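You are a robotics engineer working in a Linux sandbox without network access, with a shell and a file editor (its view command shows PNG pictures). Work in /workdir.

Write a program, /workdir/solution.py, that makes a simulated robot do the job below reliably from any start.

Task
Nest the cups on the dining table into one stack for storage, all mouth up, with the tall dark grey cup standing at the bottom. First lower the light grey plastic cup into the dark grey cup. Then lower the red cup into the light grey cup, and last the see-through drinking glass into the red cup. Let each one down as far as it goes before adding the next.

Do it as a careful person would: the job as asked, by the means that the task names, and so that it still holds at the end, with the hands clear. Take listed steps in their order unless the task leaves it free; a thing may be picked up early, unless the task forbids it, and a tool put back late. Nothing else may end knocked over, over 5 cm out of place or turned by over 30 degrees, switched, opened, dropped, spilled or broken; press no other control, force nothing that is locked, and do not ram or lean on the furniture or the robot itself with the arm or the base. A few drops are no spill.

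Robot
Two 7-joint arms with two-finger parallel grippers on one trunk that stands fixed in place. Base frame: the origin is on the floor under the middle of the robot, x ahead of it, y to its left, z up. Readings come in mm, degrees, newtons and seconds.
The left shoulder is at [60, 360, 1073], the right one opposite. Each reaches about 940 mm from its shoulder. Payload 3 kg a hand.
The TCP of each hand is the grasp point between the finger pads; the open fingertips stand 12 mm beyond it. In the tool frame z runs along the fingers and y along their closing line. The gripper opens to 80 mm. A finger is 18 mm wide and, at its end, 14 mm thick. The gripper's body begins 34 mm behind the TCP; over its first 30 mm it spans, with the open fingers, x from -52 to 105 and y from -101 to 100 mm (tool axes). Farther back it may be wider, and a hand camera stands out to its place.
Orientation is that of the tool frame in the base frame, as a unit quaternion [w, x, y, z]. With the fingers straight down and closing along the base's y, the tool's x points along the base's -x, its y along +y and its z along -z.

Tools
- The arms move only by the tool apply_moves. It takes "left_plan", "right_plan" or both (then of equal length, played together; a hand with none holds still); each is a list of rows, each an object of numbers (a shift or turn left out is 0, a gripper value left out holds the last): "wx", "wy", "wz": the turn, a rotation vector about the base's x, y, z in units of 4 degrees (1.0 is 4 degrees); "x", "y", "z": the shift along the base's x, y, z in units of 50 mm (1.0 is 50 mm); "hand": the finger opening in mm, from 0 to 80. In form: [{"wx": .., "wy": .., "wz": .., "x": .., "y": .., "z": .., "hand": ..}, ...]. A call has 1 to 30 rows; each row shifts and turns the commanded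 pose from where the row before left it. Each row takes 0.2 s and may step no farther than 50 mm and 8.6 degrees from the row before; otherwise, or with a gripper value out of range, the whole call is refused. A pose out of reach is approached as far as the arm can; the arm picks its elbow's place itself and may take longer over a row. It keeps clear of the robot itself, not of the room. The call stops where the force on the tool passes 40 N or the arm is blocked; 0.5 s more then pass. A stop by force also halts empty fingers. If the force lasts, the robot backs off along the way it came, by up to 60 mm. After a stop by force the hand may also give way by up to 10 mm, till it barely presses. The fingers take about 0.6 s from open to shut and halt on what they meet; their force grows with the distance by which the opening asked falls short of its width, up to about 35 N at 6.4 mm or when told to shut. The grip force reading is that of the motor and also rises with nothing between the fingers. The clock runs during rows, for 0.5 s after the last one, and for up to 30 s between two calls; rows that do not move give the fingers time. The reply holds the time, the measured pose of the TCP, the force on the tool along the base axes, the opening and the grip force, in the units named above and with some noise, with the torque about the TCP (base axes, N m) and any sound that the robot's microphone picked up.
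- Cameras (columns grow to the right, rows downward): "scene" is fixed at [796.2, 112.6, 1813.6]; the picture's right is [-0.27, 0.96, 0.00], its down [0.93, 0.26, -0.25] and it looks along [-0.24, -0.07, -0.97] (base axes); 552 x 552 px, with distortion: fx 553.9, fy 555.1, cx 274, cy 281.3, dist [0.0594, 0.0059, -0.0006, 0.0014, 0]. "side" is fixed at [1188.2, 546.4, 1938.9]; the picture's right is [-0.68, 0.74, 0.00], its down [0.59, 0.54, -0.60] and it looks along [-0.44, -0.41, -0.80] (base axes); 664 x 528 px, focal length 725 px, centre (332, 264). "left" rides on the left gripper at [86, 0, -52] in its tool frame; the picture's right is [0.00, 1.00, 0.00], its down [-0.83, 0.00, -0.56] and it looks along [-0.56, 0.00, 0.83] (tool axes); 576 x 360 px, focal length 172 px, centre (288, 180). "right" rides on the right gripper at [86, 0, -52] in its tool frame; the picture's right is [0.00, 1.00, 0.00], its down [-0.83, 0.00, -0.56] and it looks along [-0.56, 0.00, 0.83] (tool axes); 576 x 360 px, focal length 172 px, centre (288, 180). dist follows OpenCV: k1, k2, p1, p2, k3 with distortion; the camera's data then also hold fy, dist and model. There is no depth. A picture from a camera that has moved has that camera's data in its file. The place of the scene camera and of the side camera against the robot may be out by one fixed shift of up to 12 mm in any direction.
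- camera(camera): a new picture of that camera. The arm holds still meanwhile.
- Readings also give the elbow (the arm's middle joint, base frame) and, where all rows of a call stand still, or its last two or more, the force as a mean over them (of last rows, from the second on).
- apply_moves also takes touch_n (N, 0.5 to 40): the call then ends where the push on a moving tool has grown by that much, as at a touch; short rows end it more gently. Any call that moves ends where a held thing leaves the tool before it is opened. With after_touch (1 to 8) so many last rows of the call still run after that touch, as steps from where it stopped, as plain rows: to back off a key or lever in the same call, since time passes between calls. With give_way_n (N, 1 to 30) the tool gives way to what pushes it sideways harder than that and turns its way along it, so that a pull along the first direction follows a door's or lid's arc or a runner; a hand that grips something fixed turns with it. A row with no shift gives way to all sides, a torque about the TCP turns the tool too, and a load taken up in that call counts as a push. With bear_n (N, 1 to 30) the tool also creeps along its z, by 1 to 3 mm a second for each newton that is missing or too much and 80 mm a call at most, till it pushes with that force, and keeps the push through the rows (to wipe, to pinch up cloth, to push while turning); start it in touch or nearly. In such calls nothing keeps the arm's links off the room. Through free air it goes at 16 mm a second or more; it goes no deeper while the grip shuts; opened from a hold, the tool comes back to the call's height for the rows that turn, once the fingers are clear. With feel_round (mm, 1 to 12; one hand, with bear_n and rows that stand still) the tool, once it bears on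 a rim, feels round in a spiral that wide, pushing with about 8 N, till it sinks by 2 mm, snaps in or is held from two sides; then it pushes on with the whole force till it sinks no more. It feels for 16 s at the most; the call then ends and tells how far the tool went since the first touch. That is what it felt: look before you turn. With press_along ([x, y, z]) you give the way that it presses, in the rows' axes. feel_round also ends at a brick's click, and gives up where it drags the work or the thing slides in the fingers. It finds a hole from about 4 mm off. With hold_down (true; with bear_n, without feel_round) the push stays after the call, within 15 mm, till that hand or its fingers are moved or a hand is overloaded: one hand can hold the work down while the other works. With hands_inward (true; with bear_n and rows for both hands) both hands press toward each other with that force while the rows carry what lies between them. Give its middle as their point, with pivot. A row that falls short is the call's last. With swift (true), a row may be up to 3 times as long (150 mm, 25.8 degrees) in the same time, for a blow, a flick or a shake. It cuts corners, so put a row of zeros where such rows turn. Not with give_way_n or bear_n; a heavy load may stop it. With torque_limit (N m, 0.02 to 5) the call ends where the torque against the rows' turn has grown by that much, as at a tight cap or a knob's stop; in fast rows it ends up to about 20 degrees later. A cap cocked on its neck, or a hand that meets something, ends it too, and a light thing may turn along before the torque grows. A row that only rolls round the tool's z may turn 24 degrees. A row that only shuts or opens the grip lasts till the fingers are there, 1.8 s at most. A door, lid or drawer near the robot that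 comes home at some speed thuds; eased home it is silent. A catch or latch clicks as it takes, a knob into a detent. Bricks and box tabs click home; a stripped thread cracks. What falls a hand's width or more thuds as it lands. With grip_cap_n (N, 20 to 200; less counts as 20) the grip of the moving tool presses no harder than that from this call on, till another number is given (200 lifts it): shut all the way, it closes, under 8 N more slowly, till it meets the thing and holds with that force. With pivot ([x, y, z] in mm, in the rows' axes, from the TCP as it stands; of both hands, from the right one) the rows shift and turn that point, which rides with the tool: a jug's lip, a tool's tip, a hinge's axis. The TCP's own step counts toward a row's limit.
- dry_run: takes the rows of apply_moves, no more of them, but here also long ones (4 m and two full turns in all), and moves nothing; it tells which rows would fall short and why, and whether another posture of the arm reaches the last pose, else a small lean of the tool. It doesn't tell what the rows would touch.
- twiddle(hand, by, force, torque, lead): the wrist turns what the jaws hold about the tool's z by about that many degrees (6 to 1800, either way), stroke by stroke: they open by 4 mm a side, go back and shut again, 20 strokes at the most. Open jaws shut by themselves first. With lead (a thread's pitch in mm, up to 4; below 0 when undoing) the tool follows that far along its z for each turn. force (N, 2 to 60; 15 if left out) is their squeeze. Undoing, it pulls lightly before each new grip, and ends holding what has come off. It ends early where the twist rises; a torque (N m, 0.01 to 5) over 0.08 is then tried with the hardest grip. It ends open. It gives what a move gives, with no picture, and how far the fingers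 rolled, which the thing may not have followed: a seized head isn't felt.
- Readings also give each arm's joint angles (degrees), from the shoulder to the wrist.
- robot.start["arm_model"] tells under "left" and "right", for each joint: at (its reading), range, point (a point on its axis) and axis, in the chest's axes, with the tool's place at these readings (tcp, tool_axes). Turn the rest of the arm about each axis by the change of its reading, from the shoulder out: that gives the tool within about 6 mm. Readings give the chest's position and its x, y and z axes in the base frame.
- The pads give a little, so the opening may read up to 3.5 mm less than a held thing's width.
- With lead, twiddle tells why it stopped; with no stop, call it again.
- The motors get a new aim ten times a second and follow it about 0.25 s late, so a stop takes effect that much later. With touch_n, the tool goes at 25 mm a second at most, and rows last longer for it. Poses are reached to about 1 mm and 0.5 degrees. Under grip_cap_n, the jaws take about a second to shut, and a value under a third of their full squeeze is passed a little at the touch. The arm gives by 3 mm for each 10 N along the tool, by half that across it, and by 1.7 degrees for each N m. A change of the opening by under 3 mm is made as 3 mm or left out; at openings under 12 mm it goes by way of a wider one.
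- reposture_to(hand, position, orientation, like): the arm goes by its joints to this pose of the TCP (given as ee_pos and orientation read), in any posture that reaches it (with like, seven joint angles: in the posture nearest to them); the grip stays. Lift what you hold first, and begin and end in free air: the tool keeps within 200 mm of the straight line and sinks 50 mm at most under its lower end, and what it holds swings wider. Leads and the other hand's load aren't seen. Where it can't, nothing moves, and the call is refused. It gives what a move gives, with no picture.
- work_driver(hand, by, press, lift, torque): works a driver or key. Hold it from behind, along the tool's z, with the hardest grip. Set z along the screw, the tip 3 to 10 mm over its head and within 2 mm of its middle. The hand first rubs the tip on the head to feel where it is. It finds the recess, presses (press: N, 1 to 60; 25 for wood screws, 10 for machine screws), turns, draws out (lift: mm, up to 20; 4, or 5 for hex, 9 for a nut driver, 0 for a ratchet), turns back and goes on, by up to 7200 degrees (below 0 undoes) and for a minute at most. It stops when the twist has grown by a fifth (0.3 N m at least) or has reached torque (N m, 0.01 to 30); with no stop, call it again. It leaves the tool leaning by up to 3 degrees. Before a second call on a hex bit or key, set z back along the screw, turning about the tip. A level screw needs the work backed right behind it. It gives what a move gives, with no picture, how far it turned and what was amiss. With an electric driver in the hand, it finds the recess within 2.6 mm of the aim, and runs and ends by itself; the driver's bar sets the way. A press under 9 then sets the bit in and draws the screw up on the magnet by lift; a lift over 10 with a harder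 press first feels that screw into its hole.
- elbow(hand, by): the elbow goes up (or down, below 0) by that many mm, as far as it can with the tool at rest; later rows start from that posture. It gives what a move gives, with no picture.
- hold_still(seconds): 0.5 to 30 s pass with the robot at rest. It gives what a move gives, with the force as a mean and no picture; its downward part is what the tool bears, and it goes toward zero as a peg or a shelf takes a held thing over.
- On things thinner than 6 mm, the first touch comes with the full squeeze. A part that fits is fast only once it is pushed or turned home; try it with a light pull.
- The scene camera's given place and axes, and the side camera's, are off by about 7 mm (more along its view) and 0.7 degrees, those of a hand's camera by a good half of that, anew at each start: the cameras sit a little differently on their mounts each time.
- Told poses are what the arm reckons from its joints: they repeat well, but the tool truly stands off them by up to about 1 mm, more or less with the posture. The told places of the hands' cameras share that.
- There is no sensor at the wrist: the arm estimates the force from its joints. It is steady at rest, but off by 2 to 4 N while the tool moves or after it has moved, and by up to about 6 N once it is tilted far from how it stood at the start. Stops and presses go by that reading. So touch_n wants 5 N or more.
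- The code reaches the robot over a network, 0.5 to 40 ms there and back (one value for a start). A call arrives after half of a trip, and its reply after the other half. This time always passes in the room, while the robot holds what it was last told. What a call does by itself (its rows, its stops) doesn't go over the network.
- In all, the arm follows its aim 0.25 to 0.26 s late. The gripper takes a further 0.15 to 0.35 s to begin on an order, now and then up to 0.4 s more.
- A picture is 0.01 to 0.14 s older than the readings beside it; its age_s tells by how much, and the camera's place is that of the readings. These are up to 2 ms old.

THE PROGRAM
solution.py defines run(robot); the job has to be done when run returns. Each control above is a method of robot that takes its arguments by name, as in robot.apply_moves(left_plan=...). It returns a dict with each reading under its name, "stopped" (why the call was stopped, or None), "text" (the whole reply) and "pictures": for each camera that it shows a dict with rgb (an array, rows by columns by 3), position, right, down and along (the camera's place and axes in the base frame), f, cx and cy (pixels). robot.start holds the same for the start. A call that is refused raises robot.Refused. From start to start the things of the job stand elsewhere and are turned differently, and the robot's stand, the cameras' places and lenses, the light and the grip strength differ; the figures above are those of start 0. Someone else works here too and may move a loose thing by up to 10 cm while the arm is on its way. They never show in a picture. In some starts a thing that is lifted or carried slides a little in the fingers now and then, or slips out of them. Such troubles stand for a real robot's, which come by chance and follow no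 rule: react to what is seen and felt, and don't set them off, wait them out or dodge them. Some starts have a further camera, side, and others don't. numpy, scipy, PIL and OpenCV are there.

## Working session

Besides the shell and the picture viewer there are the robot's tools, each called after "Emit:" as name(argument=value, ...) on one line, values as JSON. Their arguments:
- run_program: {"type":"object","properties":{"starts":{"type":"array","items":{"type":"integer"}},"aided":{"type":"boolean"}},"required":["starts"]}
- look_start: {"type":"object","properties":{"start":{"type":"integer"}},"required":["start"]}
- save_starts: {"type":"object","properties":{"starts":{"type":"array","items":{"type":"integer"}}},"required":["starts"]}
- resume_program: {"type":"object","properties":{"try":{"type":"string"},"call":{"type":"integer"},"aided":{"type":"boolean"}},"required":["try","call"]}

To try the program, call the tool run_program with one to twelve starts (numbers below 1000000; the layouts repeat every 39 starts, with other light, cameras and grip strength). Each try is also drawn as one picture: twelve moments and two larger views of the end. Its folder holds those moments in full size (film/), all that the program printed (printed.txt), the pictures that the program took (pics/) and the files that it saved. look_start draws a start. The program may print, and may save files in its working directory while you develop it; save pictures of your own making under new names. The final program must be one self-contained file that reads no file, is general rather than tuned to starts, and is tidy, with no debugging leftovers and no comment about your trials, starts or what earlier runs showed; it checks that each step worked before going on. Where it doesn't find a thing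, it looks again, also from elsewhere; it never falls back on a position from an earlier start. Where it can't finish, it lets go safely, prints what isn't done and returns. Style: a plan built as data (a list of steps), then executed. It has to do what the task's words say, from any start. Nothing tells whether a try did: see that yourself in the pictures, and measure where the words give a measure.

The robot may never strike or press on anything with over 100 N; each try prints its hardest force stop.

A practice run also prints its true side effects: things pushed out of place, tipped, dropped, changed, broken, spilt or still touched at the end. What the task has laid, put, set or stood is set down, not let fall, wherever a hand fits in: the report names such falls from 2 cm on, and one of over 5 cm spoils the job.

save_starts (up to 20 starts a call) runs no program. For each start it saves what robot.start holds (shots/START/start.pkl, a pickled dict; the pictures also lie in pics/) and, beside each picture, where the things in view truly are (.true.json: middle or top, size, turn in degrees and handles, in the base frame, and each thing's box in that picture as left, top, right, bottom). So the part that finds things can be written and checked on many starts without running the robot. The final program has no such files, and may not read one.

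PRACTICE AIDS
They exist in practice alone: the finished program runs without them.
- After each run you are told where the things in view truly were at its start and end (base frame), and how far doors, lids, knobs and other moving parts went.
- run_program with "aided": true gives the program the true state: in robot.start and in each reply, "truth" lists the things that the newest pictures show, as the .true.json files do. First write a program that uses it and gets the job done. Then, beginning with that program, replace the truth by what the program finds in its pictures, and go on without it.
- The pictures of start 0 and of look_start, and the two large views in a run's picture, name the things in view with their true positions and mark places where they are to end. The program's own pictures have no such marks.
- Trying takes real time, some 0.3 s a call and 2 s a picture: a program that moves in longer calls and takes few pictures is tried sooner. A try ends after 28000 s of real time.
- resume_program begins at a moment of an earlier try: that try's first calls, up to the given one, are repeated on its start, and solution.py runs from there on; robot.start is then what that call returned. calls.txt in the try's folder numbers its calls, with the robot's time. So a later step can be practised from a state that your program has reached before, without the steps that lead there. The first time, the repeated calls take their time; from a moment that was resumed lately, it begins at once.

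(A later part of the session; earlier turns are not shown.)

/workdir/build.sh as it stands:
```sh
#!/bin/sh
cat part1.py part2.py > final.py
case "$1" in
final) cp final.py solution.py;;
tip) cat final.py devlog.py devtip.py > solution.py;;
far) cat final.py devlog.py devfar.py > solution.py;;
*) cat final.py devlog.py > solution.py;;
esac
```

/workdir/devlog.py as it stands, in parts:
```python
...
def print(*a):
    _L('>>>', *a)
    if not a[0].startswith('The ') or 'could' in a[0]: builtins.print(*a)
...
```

Emit:
run_program(starts=[3005,2050,2067,2040,2049,3007,2043,2047], aided=true)

```text
start 3005: the program ran to its end; ended at 375 s after 136 calls; force stops 0; side effects: none; picture: runs/022_start3005/film.png
truly, at the start (base frame, mm): plastic cup middle [709.0, 79.0, 814.0], turned 53.0 degrees; tall plastic cup middle [592.0, 126.0, 824.0], turned 135.0 degrees; plastic cup middle [803.0, 216.0, 805.0], turned 123.0 degrees; drinking glass middle [899.0, -113.0, 813.0], turned 102.0 degrees; lid middle [770.0, 405.0, 816.0], turned 135.0 degrees; bottle cap middle [485.0, 183.0, 767.0], turned 135.0 degrees
truly, at the end (base frame, mm): plastic cup middle [591.0, 126.0, 885.0], turned 55.0 degrees; tall plastic cup middle [591.0, 126.0, 824.0], turned 131.0 degrees; plastic cup middle [591.0, 126.0, 937.0], turned 87.0 degrees; drinking glass middle [948.0, -19.0, 794.0], turned 162.0 degrees
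truly, parts that move: keyboard delete key slides from 0 (shut) to 2 (open) mm: -0 at the start, -0 to -0 on the way, -0 at the end; keyboard zero key slides from 0 (shut) to 2 (open) mm: -0 at the start, -0 to -0 on the way, -0 at the end; keyboard nine key slides from 0 (shut) to 2 (open) mm: -0 at the start, -0 to -0 on the way, -0 at the end; keyboard enter key slides from 0 (shut) to 2 (open) mm: -0 at the start, -0 to -0 on the way, -0 at the end; keyboard p key slides from 0 (shut) to 2 (open) mm: -0 at the start, -0 to -0 on the way, -0 at the end; keyboard eight key slides from 0 (shut) to 2 (open) mm: -0 at the start, -0 to -0 on the way, -0 at the end; keyboard seven key slides from 0 (shut) to 2 (open) mm: -0 at the start, -0 to -0 on the way, -0 at the end; keyboard six key slides from 0 (shut) to 2 (open) mm: -0 at the start, -0 to -0 on the way, -0 at the end
tip drinking glass 88
Setback: no arm can get hold of the drinking glass.
Setback: no arm can get hold of the drinking glass.
Setback: no arm can get hold of the drinking glass.
Setback: no arm can get hold of the drinking glass.
Setback: no arm can get hold of the drinking glass.
Setback: no arm can get hold of the drinking glass.
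undone 1

start 2050: the program ran to its end; ended at 376 s after 135 calls; force stops 0; side effects: none; picture: runs/022_start2050/film.png
truly, at the start (base frame, mm): plastic cup middle [726.0, 141.0, 814.0], turned -35.0 degrees; tall plastic cup middle [605.0, 226.0, 824.0], turned 123.0 degrees; plastic cup middle [774.0, 250.0, 805.0], turned -45.0 degrees; drinking glass middle [844.0, -43.0, 813.0], turned 25.0 degrees; lid middle [735.0, 440.0, 816.0], turned 135.0 degrees; modelling clay tub middle [735.0, 440.0, 789.0], turned 135.0 degrees; bottle cap middle [450.0, 219.0, 767.0], turned 135.0 degrees; charging cable middle [650.0, 470.0, 740.0]
truly, at the end (base frame, mm): plastic cup middle [605.0, 226.0, 886.0], turned -19.0 degrees; tall plastic cup middle [605.0, 226.0, 824.0], turned 121.0 degrees; plastic cup middle [605.0, 226.0, 939.0], turned -95.0 degrees; drinking glass middle [952.0, -75.0, 794.0], turned 62.0 degrees
truly, parts that move: keyboard delete key slides from 0 (shut) to 2 (open) mm: -0 at the start, -0 to -0 on the way, -0 at the end; keyboard zero key slides from 0 (shut) to 2 (open) mm: -0 at the start, -0 to -0 on the way, -0 at the end; keyboard enter key slides from 0 (shut) to 2 (open) mm: -0 at the start, -0 to -0 on the way, -0 at the end; keyboard nine key slides from 0 (shut) to 2 (open) mm: -0 at the start, -0 to -0 on the way, -0 at the end; keyboard p key slides from 0 (shut) to 2 (open) mm: -0 at the start, -0 to -0 on the way, -0 at the end; keyboard o key slides from 0 (shut) to 2 (open) mm: -0 at the start, -0 to -0 on the way, -0 at the end; keyboard shift key slides from 0 (shut) to 2 (open) mm: -0 at the start, -0 to -0 on the way, -0 at the end; keyboard eight key slides from 0 (shut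) to 2 (open) mm: -0 at the start, -0 to -0 on the way, -0 at the end
tip drinking glass -39
Setback: no arm can get hold of the drinking glass.
Setback: no arm can get hold of the drinking glass.
Setback: no arm can get hold of the drinking glass.
Setback: no arm can get hold of the drinking glass.
Setback: no arm can get hold of the drinking glass.
Setback: no arm can get hold of the drinking glass.
undone 1

start 2067: the program ran to its end; ended at 201 s after 121 calls; force stops 0; side effects: none; picture: runs/022_start2067/film.png
truly, at the start (base frame, mm): plastic cup middle [714.0, 23.0, 814.0], turned -61.0 degrees; tall plastic cup middle [573.0, 78.0, 824.0], turned 160.0 degrees; plastic cup middle [803.0, 235.0, 805.0], turned -17.0 degrees; drinking glass middle [809.0, -50.0, 813.0], turned 107.0 degrees; lid middle [735.0, 370.0, 816.0], turned 135.0 degrees; modelling clay tub middle [735.0, 370.0, 789.0], turned 135.0 degrees
truly, at the end (base frame, mm): plastic cup middle [574.0, 79.0, 885.0], turned -59.0 degrees; tall plastic cup middle [574.0, 79.0, 824.0], turned 161.0 degrees; plastic cup middle [573.0, 79.0, 941.0], turned -14.0 degrees; drinking glass middle [574.0, 79.0, 983.0], turned 32.0 degrees
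truly, parts that move: keyboard delete key slides from 0 (shut) to 2 (open) mm: -0 at the start, -0 to -0 on the way, -0 at the end; keyboard zero key slides from 0 (shut) to 2 (open) mm: -0 at the start, -0 to -0 on the way, -0 at the end; keyboard nine key slides from 0 (shut) to 2 (open) mm: -0 at the start, -0 to -0 on the way, -0 at the end; keyboard p key slides from 0 (shut) to 2 (open) mm: -0 at the start, -0 to -0 on the way, -0 at the end; keyboard enter key slides from 0 (shut) to 2 (open) mm: -0 at the start, -0 to -0 on the way, -0 at the end; keyboard eight key slides from 0 (shut) to 2 (open) mm: -0 at the start, -0 to -0 on the way, -0 at the end; keyboard seven key slides from 0 (shut) to 2 (open) mm: -0 at the start, -0 to -0 on the way, -0 at the end; keyboard o key slides from 0 (shut) to 2 (open) mm: -0 at the start, -0 to -0 on the way, -0 at the end
tip drinking glass 110
undone 0

start 2040: the program ran to its end; ended at 320 s after 178 calls; force stops 0; side effects: screwdriver was pushed out of place; picture: runs/022_start2040/film.png
truly, at the start (base frame, mm): plastic cup middle [600.0, 71.0, 814.0], turned 25.0 degrees; tall plastic cup middle [486.0, 161.0, 824.0], turned 135.0 degrees; plastic cup middle [676.0, 218.0, 805.0], turned 133.0 degrees; drinking glass middle [775.0, 16.0, 813.0], turned -9.0 degrees; lid middle [664.0, 440.0, 816.0], turned 135.0 degrees; modelling clay tub middle [664.0, 440.0, 789.0], turned 135.0 degrees
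truly, at the end (base frame, mm): plastic cup middle [487.0, 163.0, 885.0], turned 33.0 degrees; tall plastic cup middle [487.0, 163.0, 824.0], turned 137.0 degrees; plastic cup middle [487.0, 163.0, 936.0], turned 137.0 degrees; drinking glass middle [486.0, 163.0, 978.0], turned -131.0 degrees; lid middle [664.0, 440.0, 816.0], turned 135.0 degrees
truly, parts that move: keyboard delete key slides from 0 (shut) to 2 (open) mm: -0 at the start, -0 to -0 on the way, -0 at the end; keyboard zero key slides from 0 (shut) to 2 (open) mm: -0 at the start, -0 to -0 on the way, -0 at the end; keyboard nine key slides from 0 (shut) to 2 (open) mm: -0 at the start, -0 to -0 on the way, -0 at the end; keyboard p key slides from 0 (shut) to 2 (open) mm: -0 at the start, -0 to -0 on the way, -0 at the end; keyboard eight key slides from 0 (shut) to 2 (open) mm: -0 at the start, -0 to -0 on the way, -0 at the end; keyboard enter key slides from 0 (shut) to 2 (open) mm: -0 at the start, -0 to -0 on the way, -0 at the end; keyboard shift key slides from 0 (shut) to 2 (open) mm: -0 at the start, -0 to -0 on the way, -0 at the end; keyboard colon key slides from 0 (shut) to 2 (open) mm: -0 at the start, -0 to -0 on the way, -0 at the end
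tip drinking glass 116
undone 0

start 2049: the program ran to its end; ended at 389 s after 200 calls; force stops 0; side effects: screwdriver was pushed out of place; picture: runs/022_start2049/film.png
truly, at the start (base frame, mm): plastic cup middle [494.0, -442.0, 814.0], turned 179.0 degrees; tall plastic cup middle [456.0, -319.0, 824.0], turned -121.0 degrees; plastic cup middle [610.0, -361.0, 805.0], turned 150.0 degrees; drinking glass middle [493.0, -542.0, 813.0], turned 28.0 degrees
truly, at the end (base frame, mm): plastic cup middle [457.0, -319.0, 885.0], turned 170.0 degrees; tall plastic cup middle [457.0, -319.0, 824.0], turned -121.0 degrees; plastic cup middle [457.0, -319.0, 935.0], turned 175.0 degrees; drinking glass middle [456.0, -319.0, 977.0], turned 71.0 degrees
truly, parts that move: keyboard delete key slides from 0 (shut) to 2 (open) mm: -0 at the start, -0 to -0 on the way, -0 at the end; keyboard zero key slides from 0 (shut) to 2 (open) mm: -0 at the start, -0 to -0 on the way, -0 at the end; keyboard nine key slides from 0 (shut) to 2 (open) mm: -0 at the start, -0 to -0 on the way, -0 at the end; keyboard enter key slides from 0 (shut) to 2 (open) mm: -0 at the start, -0 to -0 on the way, -0 at the end; keyboard p key slides from 0 (shut) to 2 (open) mm: -0 at the start, -0 to -0 on the way, -0 at the end; keyboard eight key slides from 0 (shut) to 2 (open) mm: -0 at the start, -0 to -0 on the way, -0 at the end; keyboard shift key slides from 0 (shut) to 2 (open) mm: -0 at the start, -0 to -0 on the way, -0 at the end; keyboard o key slides from 0 (shut) to 2 (open) mm: -0 at the start, -0 to -0 on the way, -0 at the end
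tip drinking glass 8
undone 0

start 3007: the program ran to its end; ended at 391 s after 222 calls; force stops 0; side effects: none; picture: runs/022_start3007/film.png
truly, at the start (base frame, mm): plastic cup middle [637.0, 122.0, 814.0], turned -87.0 degrees; tall plastic cup middle [486.0, 161.0, 824.0], turned 135.0 degrees; plastic cup middle [680.0, 274.0, 805.0], turned -59.0 degrees; drinking glass middle [724.0, 7.0, 813.0], turned -87.0 degrees; lid middle [664.0, 440.0, 816.0], turned 135.0 degrees; modelling clay tub middle [664.0, 440.0, 789.0], turned 135.0 degrees; charging cable middle [579.0, 470.0, 740.0]
truly, at the end (base frame, mm): plastic cup middle [486.0, 161.0, 885.0], turned -122.0 degrees; tall plastic cup middle [486.0, 161.0, 824.0], turned 135.0 degrees; plastic cup middle [487.0, 161.0, 935.0], turned -52.0 degrees; drinking glass middle [487.0, 161.0, 977.0], turned -173.0 degrees; lid middle [664.0, 440.0, 816.0], turned 135.0 degrees
truly, parts that move: keyboard delete key slides from 0 (shut) to 2 (open) mm: -0 at the start, -0 to -0 on the way, -0 at the end; keyboard zero key slides from 0 (shut) to 2 (open) mm: -0 at the start, -0 to -0 on the way, -0 at the end; keyboard nine key slides from 0 (shut) to 2 (open) mm: -0 at the start, -0 to -0 on the way, -0 at the end; keyboard enter key slides from 0 (shut) to 2 (open) mm: -0 at the start, -0 to -0 on the way, -0 at the end; keyboard p key slides from 0 (shut) to 2 (open) mm: -0 at the start, -0 to -0 on the way, -0 at the end; keyboard eight key slides from 0 (shut) to 2 (open) mm: -0 at the start, -0 to -0 on the way, -0 at the end; keyboard shift key slides from 0 (shut) to 2 (open) mm: -0 at the start, -0 to -0 on the way, -0 at the end; keyboard seven key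 slides from 0 (shut) to 2 (open) mm: -0 at the start, -0 to -0 on the way, -0 at the end
tip drinking glass 101
Setback: the drinking glass is no longer between the fingers.
undone 0

start 2043: the program ran to its end; ended at 305 s after 170 calls; force stops 0; side effects: none; picture: runs/022_start2043/film.png
truly, at the start (base frame, mm): plastic cup middle [683.0, 117.0, 814.0], turned 128.0 degrees; tall plastic cup middle [573.0, 180.0, 824.0], turned 19.0 degrees; plastic cup middle [752.0, 315.0, 805.0], turned -25.0 degrees; drinking glass middle [785.0, 40.0, 813.0], turned 152.0 degrees; bottle cap middle [450.0, 219.0, 767.0], turned 135.0 degrees; lid middle [735.0, 440.0, 816.0], turned 135.0 degrees
truly, at the end (base frame, mm): plastic cup middle [576.0, 180.0, 885.0], turned 134.0 degrees; tall plastic cup middle [575.0, 180.0, 824.0], turned 24.0 degrees; plastic cup middle [576.0, 180.0, 936.0], turned -42.0 degrees; drinking glass middle [576.0, 180.0, 978.0], turned 123.0 degrees
truly, parts that move: keyboard delete key slides from 0 (shut) to 2 (open) mm: -0 at the start, -0 to -0 on the way, -0 at the end; keyboard zero key slides from 0 (shut) to 2 (open) mm: -0 at the start, -0 to -0 on the way, -0 at the end; keyboard nine key slides from 0 (shut) to 2 (open) mm: -0 at the start, -0 to -0 on the way, -0 at the end; keyboard enter key slides from 0 (shut) to 2 (open) mm: -0 at the start, -0 to -0 on the way, -0 at the end; keyboard p key slides from 0 (shut) to 2 (open) mm: -0 at the start, -0 to -0 on the way, -0 at the end; keyboard eight key slides from 0 (shut) to 2 (open) mm: -0 at the start, -0 to -0 on the way, -0 at the end; keyboard o key slides from 0 (shut) to 2 (open) mm: -0 at the start, -0 to -0 on the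 way, -0 at the end; keyboard seven key slides from 0 (shut) to 2 (open) mm: -0 at the start, -0 to -0 on the way, -0 at the end
tip drinking glass 129
undone 0

start 2047: the program ran to its end; ended at 306 s after 169 calls; force stops 0; side effects: none; picture: runs/022_start2047/film.png
truly, at the start (base frame, mm): plastic cup middle [701.0, 29.0, 814.0], turned -159.0 degrees; tall plastic cup middle [557.0, 91.0, 824.0], turned 135.0 degrees; plastic cup middle [728.0, 224.0, 805.0], turned -3.0 degrees; drinking glass middle [820.0, -78.0, 813.0], turned 178.0 degrees; bottle cap middle [450.0, 148.0, 767.0], turned 135.0 degrees; lid middle [735.0, 370.0, 816.0], turned 135.0 degrees; modelling clay tub middle [735.0, 370.0, 789.0], turned 135.0 degrees; charging cable middle [650.0, 399.0, 740.0]
truly, at the end (base frame, mm): plastic cup middle [559.0, 91.0, 886.0], turned 177.0 degrees; tall plastic cup middle [559.0, 91.0, 824.0], turned 135.0 degrees; plastic cup middle [559.0, 91.0, 937.0], turned -8.0 degrees; drinking glass middle [559.0, 91.0, 979.0], turned 68.0 degrees
truly, parts that move: keyboard delete key slides from 0 (shut) to 2 (open) mm: -0 at the start, -0 to -0 on the way, -0 at the end; keyboard enter key slides from 0 (shut) to 2 (open) mm: -0 at the start, -0 to -0 on the way, -0 at the end; keyboard p key slides from 0 (shut) to 2 (open) mm: -0 at the start, -0 to -0 on the way, -0 at the end; keyboard colon key slides from 0 (shut) to 2 (open) mm: -0 at the start, -0 to -0 on the way, -0 at the end; keyboard shift key slides from 0 (shut) to 2 (open) mm: -0 at the start, -0 to -0 on the way, -0 at the end; keyboard slash key slides from 0 (shut) to 2 (open) mm: -0 at the start, -0 to -0 on the way, -0 at the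 end; keyboard zero key slides from 0 (shut) to 2 (open) mm: -0 at the start, -0 to -0 on the way, -0 at the end; keyboard nine key slides from 0 (shut) to 2 (open) mm: -0 at the start, -0 to -0 on the way, -0 at the end
tip drinking glass -39
undone 0
```

```bash
cd /workdir && for s in 2067 2050; do echo == $s; grep -e excess -e 'seat ' -e '>>>' -e 'held' runs/022_start$s/log.txt | head -32 | cut -c1-110 | grep -v held; done; echo; for s in 2040 2049; do echo == $s; sed -n '/TIPPED/,$p' runs/022_start$s/log.txt | grep -e choose -e ' put ' -e survey.{ -e excess -e '>>>' | grep -v None | cut -c1-170; done
```

```text
== 2067
         excess 2.0
 27   56.9 l seat [606.9, 97.2, 924.7] [0.3, -1.4, 5.0] 2.9  
 28   58.0 l seat [607.7, 97.5, 924.6] [-0.8, -0.7, 8.4] 2.9  
 29   59.1 l seat [607.9, 97.6, 924.5] [0.0, -1.3, 12.2] 2.9  
 30   59.8 l seat [607.4, 97.4, 924.5] [-0.6, -0.6, 6.5] 2.9  
>>> The light grey cup is in the dark grey cup.
         excess 4.8
 56   89.3 l seat [537.9, 77.3, 968.7] [-0.6, 1.3, 3.1] 2.9  
 57   90.4 l seat [537.9, 76.8, 968.4] [-1.8, 1.5, 6.1] 2.9  
 58   91.5 l seat [537.6, 76.9, 967.8] [-2.3, 1.0, 9.3] 2.9  
 59   92.2 l seat [537.7, 77.2, 967.8] [-0.7, 1.0, 4.1] 2.9  
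>>> The red cup is in the light grey cup.
         excess -2.1
113  188.2 r seat [570.2, 80.8, 1023.3] [1.3, 0.1, 1.7] 68.1  
114  189.3 r seat [570.5, 81.3, 1022.9] [1.9, -0.1, 5.4] 68.1  
115  190.5 r seat [570.7, 81.2, 1022.6] [1.7, 0.6, 7.3] 68.1  
116  191.2 r seat [570.1, 81.0, 1022.7] [0.3, 0.4, 3.5] 68.1  
>>> The drinking glass is in the red cup.
== 2050
         excess 8.4
         excess 1.6
 33   63.2 l seat [637.3, 243.6, 922.3] [-0.5, 0.1, 2.3] 2.7  
 34   64.3 l seat [637.9, 243.7, 922.1] [-2.0, 0.4, 6.4] 2.7  
 35   65.5 l seat [638.1, 243.7, 921.6] [-2.2, 0.5, 10.1] 2.7  
 36   66.2 l seat [637.8, 243.6, 921.6] [-1.5, 0.2, 4.7] 2.7  
>>> The light grey cup is in the dark grey cup.
         excess -0.3
 62   98.4 l seat [637.2, 245.0, 964.3] [-0.6, -0.1, 4.0] 2.7  
 63   99.5 l seat [636.9, 245.2, 964.2] [-0.5, 0.5, 5.0] 2.7  
 64  100.7 l seat [637.0, 245.5, 964.2] [-0.7, 0.9, 8.5] 2.7  
 65  101.4 l seat [636.8, 244.9, 964.4] [-0.2, 0.1, 2.6] 2.7  
>>> The red cup is in the light grey cup.
>>> Setback: no arm can get hold of the drinking glass.
>>> Setback: no arm can get hold of the drinking glass.
>>> Setback: no arm can get hold of the drinking glass.
>>> Setback: no arm can get hold of the drinking glass.
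>>> Setback: no arm can get hold of the drinking glass.
>>> Setback: no arm can get hold of the drinking glass.

== 2040
         survey {'red ': 'P[489.1, 161.4, 983.0]t0.0', 'drin': 'P[583.3, 81.5, 795.0]t89.3h117'} 20.3s
 99  185.3 l take/first/choose_grip/park/travel/move [419.9, 530.3, 1180.0] [0.1, 0.0, 0.0] 31.8  
         choose right side0 pitch-95 @[616.0, 19.0, 801.0][-63.0, 3.0, 6.0] stretch 577 1.5s
         put @[622.0, 46.0, 802.0][30.0, 13.0, 4.0] P[559.3, 11.7, 795.0]t89.3h-150 0.1s
         excess -0.5
125  234.1 r take/first/choose_grip/park/travel/move [420.7, -530.0, 1179.9] [-1.2, -0.2, 0.1] 79.5  
         choose left side0 pitch30 @[572.0, 17.0, 797.0][-150.0, 2.0, 60.0] stretch 501 0.9s
         put @[677.0, 219.0, 853.0][-82.0, -0.0, -31.0] P[677.3, 216.5, 865.0]t0.0 0.0s
         excess 0.8
         choose left side0 pitch-20 @[678.0, 217.0, 850.0][14.0, -0.0, 20.0] stretch 615 0.4s
         put @[487.0, 159.0, 1016.0][-46.0, 0.0, 20.0] P[486.5, 160.5, 1032.0]t0.0 0.0s
         excess -0.8
>>> The drinking glass is in the red cup.
== 2049
         survey {'red ': 'P[457.5, -318.8, 982.6]t0.0', 'drin': 'P[631.9, -768.4, 795.0]t89.3h-9'} 79.7s
         choose right side0 pitch95 @[562.0, -757.0, 801.0][-9.0, -1.0, -6.0] stretch 539 1.2s
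         put @[563.0, -770.0, 801.0][30.0, 1.0, -6.0] P[624.3, -734.5, 795.0]t89.3h30 0.9s
         excess -0.4
         choose right side0 pitch42 @[615.0, -736.0, 797.0][30.0, -2.0, 47.0] stretch 673 0.8s
         put @[575.0, -758.0, 856.0][8.0, 0.0, -41.0] P[578.4, -757.4, 865.0]t0.0 0.1s
         excess 0.1
         choose right side0 pitch0 @[579.0, -757.0, 846.0][8.0, 0.0, 0.0] stretch 566 0.6s
         put @[458.0, -319.0, 1013.0][51.0, 0.0, 0.0] P[457.5, -318.8, 1031.6]t0.0 0.0s
         excess -1.6
>>> The drinking glass is in the red cup.
```

View /workdir/runs/022_start2040/film.png

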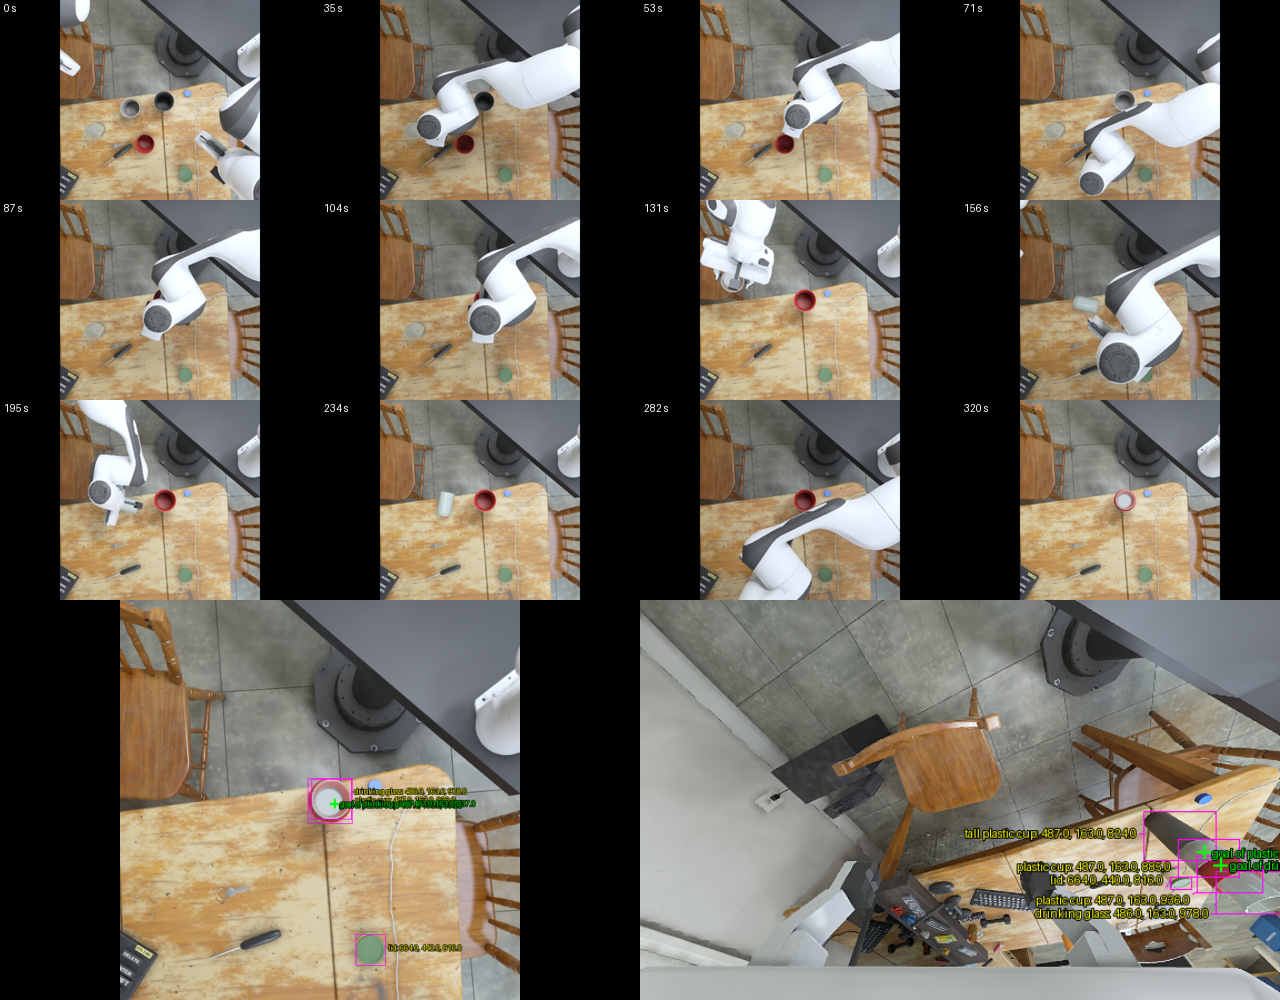

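View /workdir/runs/022_start2049/film.png

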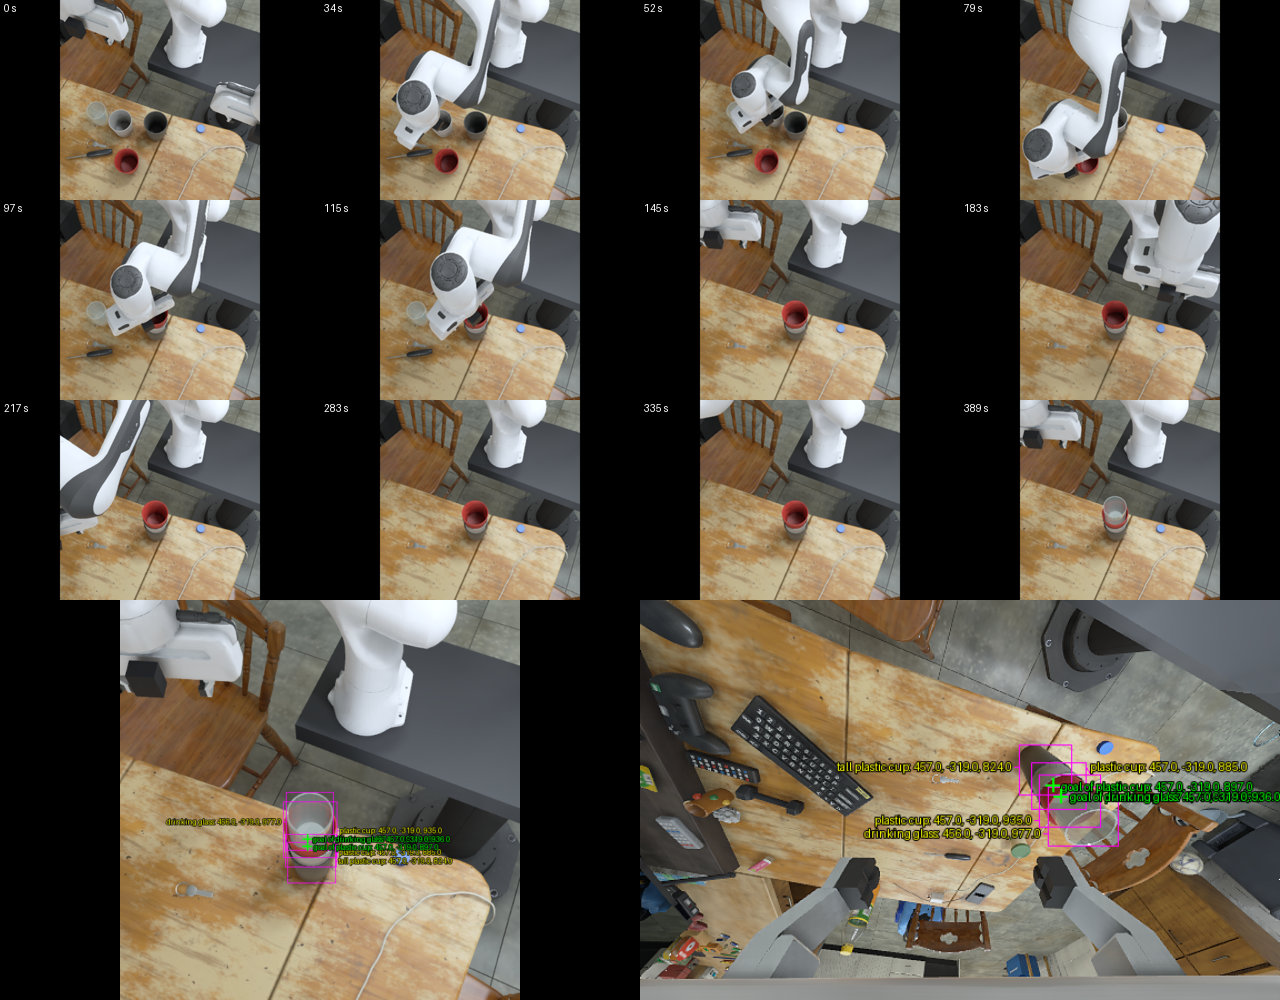

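```bash
cd /workdir && grep -n -e 'TIP' runs/022_start2049/log.txt; sed -n '/TIPPED/,$p' runs/022_start2049/log.txt | grep -e 'take/set_fingers' -e 'let_go/set_f' | cut -c1-100; grep -B2 TIPPED runs/022_start2049/log.txt | cut -c1-100; python3 - <<'EOF'
import glob,os,numpy as np
R={'light':[],'red':[],'drinking':[]}
for run in sorted(glob.glob('runs/01[3-7]_*')+glob.glob('runs/022_*')):
    if not os.path.exists(run+'/log.txt'): continue
    seq=[];tag=''
    for l in open(run+'/log.txt'):
        w=l.split()
        if len(w)>3 and w[2] in 'lr': tag=w[3]
        if w and w[0]=='excess' and 'seat' in tag: seq.append(float(w[1]))
        if l.startswith('>>> The') and seq: R[w[2]].append(seq); seq=[]
for c,S in R.items():
    print(c,len(S),'single',np.sort([s[0] for s in S if len(s)==1]).tolist()); print('   multi',[s for s in S if len(s)>1])
EOF
```

```text
156:TIP drinking glass 7.601664421516517
183:TIPPED
135  279.8 r take/set_fingers [560.4, -756.6, 800.8] [0.1, 1.2, 0.7] 67.3  
145  302.2 r set_down/let_go/set_fingers [563.4, -770.4, 800.3] [0.0, 0.6, -0.4] 80.1  
156  322.9 r take/set_fingers [615.5, -735.7, 796.9] [-0.8, 1.1, -1.8] 69.2  
168  344.4 r set_down/let_go/set_fingers [575.7, -757.7, 856.1] [-1.0, -0.4, 0.2] 80.1  
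179  359.2 r take/set_fingers [578.9, -757.6, 846.2] [-0.9, -0.1, 2.9] 69.0  
196  383.3 r let_go/set_fingers [459.1, -318.5, 1011.8] [-0.3, 0.3, -0.8] 80.1  
 93  138.3 r move [586.1, -527.8, 892.2] [0.2, 0.3, -1.8] 79.6  
 94  140.2 r rise/move [586.7, -528.0, 1062.3] [-0.3, 1.3, -3.1] 79.6  
TIPPED
light 47 single [-0.3, 0.3, 0.3, 0.3, 0.6, 0.6, 0.6, 0.6, 0.6, 0.7, 0.8, 0.9, 1.0, 1.1, 1.3, 1.3, 1.3, 1.4, 1.6, 1.7, 1.7, 2.0, 4.5, 5.0]
   multi [[11.8, 0.5], [9.0, -0.3], [11.3, 0.9], [11.8, 2.6], [11.1, -0.4], [7.9, 0.4], [10.3, 2.1], [11.9, 1.4], [7.8, 0.5], [10.6, -0.1], [11.6, 11.7, 4.1], [12.8, 7.4, 1.6], [12.1, 5.0, 1.2], [8.4, 0.8], [12.4, 1.8], [8.8, 2.1], [7.8, 0.1], [11.2, 7.1, 0.9], [11.7, 1.4], [6.7, 2.0], [8.4, 1.6], [8.0, 0.3], [7.2, 4.3]]
red 47 single [-2.2, -1.1, -0.8, -0.8, -0.7, -0.3, -0.3, -0.1, 0.0, 0.1, 0.1, 0.2, 0.3, 0.4, 0.8, 1.0, 1.0, 1.2, 1.4, 1.7, 1.7, 1.9, 2.7, 2.9, 3.1, 4.3, 4.6, 4.8]
   multi [[7.9, 0.4], [8.3, -0.8], [6.6, -0.6], [10.6, 1.1], [5.4, 10.0, 2.3], [10.5, -0.2], [6.6, -0.4], [11.3, 1.4], [7.8, -1.3], [8.3, 0.9], [9.8, 0.9], [7.3, 0.1], [8.6, -1.6], [6.0, -1.6], [5.2, -1.6], [8.5, -1.6], [8.9, -0.3], [6.1, 4.2], [8.7, -2.0]]
drinking 43 single [-3.9, -3.9, -3.6, -3.0, -2.9, -2.8, -2.6, -2.5, -2.4, -2.1, -2.1, -2.1, -1.8, -1.7, -1.7, -1.6, -1.6, -1.4, -1.4, -1.3, -1.1, -1.1, -1.0, -1.0, -0.9, -0.9, -0.8, -0.8, -0.7, -0.6, -0.5, -0.4, -0.3, -0.1, -0.1, -0.0, -0.0, 0.3, 0.4, 0.6, 0.7, 0.8]
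   multi [[30.9, -3.6]]
```

```bash
cd /workdir && ./build.sh final && diff solution_v4.py solution.py; cp solution.py solution_v5.py; cp part1.py part1_v5.py; cp part2.py part2_v5.py; awk 'length>120' solution.py | wc -l; grep -c -e 'DEV' -e 'open(' solution.py; md5sum solution.py
```

```text
5a6
> from collections import Counter
44c45
< GLASS = Cup("drinking glass", 105, 35.0, 0.013, 27.5, 3.3, (70, -1.5, 11), (10, 4, 6), clear=True, heel=25)
---
> GLASS = Cup("drinking glass", 105, 35.0, 0.013, 27.5, 3.3, (73, -2.5, 8), (11, 4, 8), clear=True, heel=25)
340c341
<             likely = np.argsort(miss)[:3000 if len(postures) == 1 else 600]
---
>             likely = np.argsort(miss)[:600 if len(postures) * len(shifts) > 100_000 else 3000]
683a685
>         self.tried = Counter()      # how often each arm and each grip was sent out since a cup was last taken
816c818,819
<                 options.append((cost + take_cost + grip.cost, arm, grip, take, put))
---
>                 repeats = self.tried[arm] ** 2 + self.tried[grip] ** 2
>                 options.append((cost + take_cost + grip.cost + repeats / 2, arm, grip, take, put))
883a887
>             self.tried.update(choice[:2])
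897a902
>         self.tried.clear()
0
0
63b0efefb536672f453ddfade0062cef  solution.py
```

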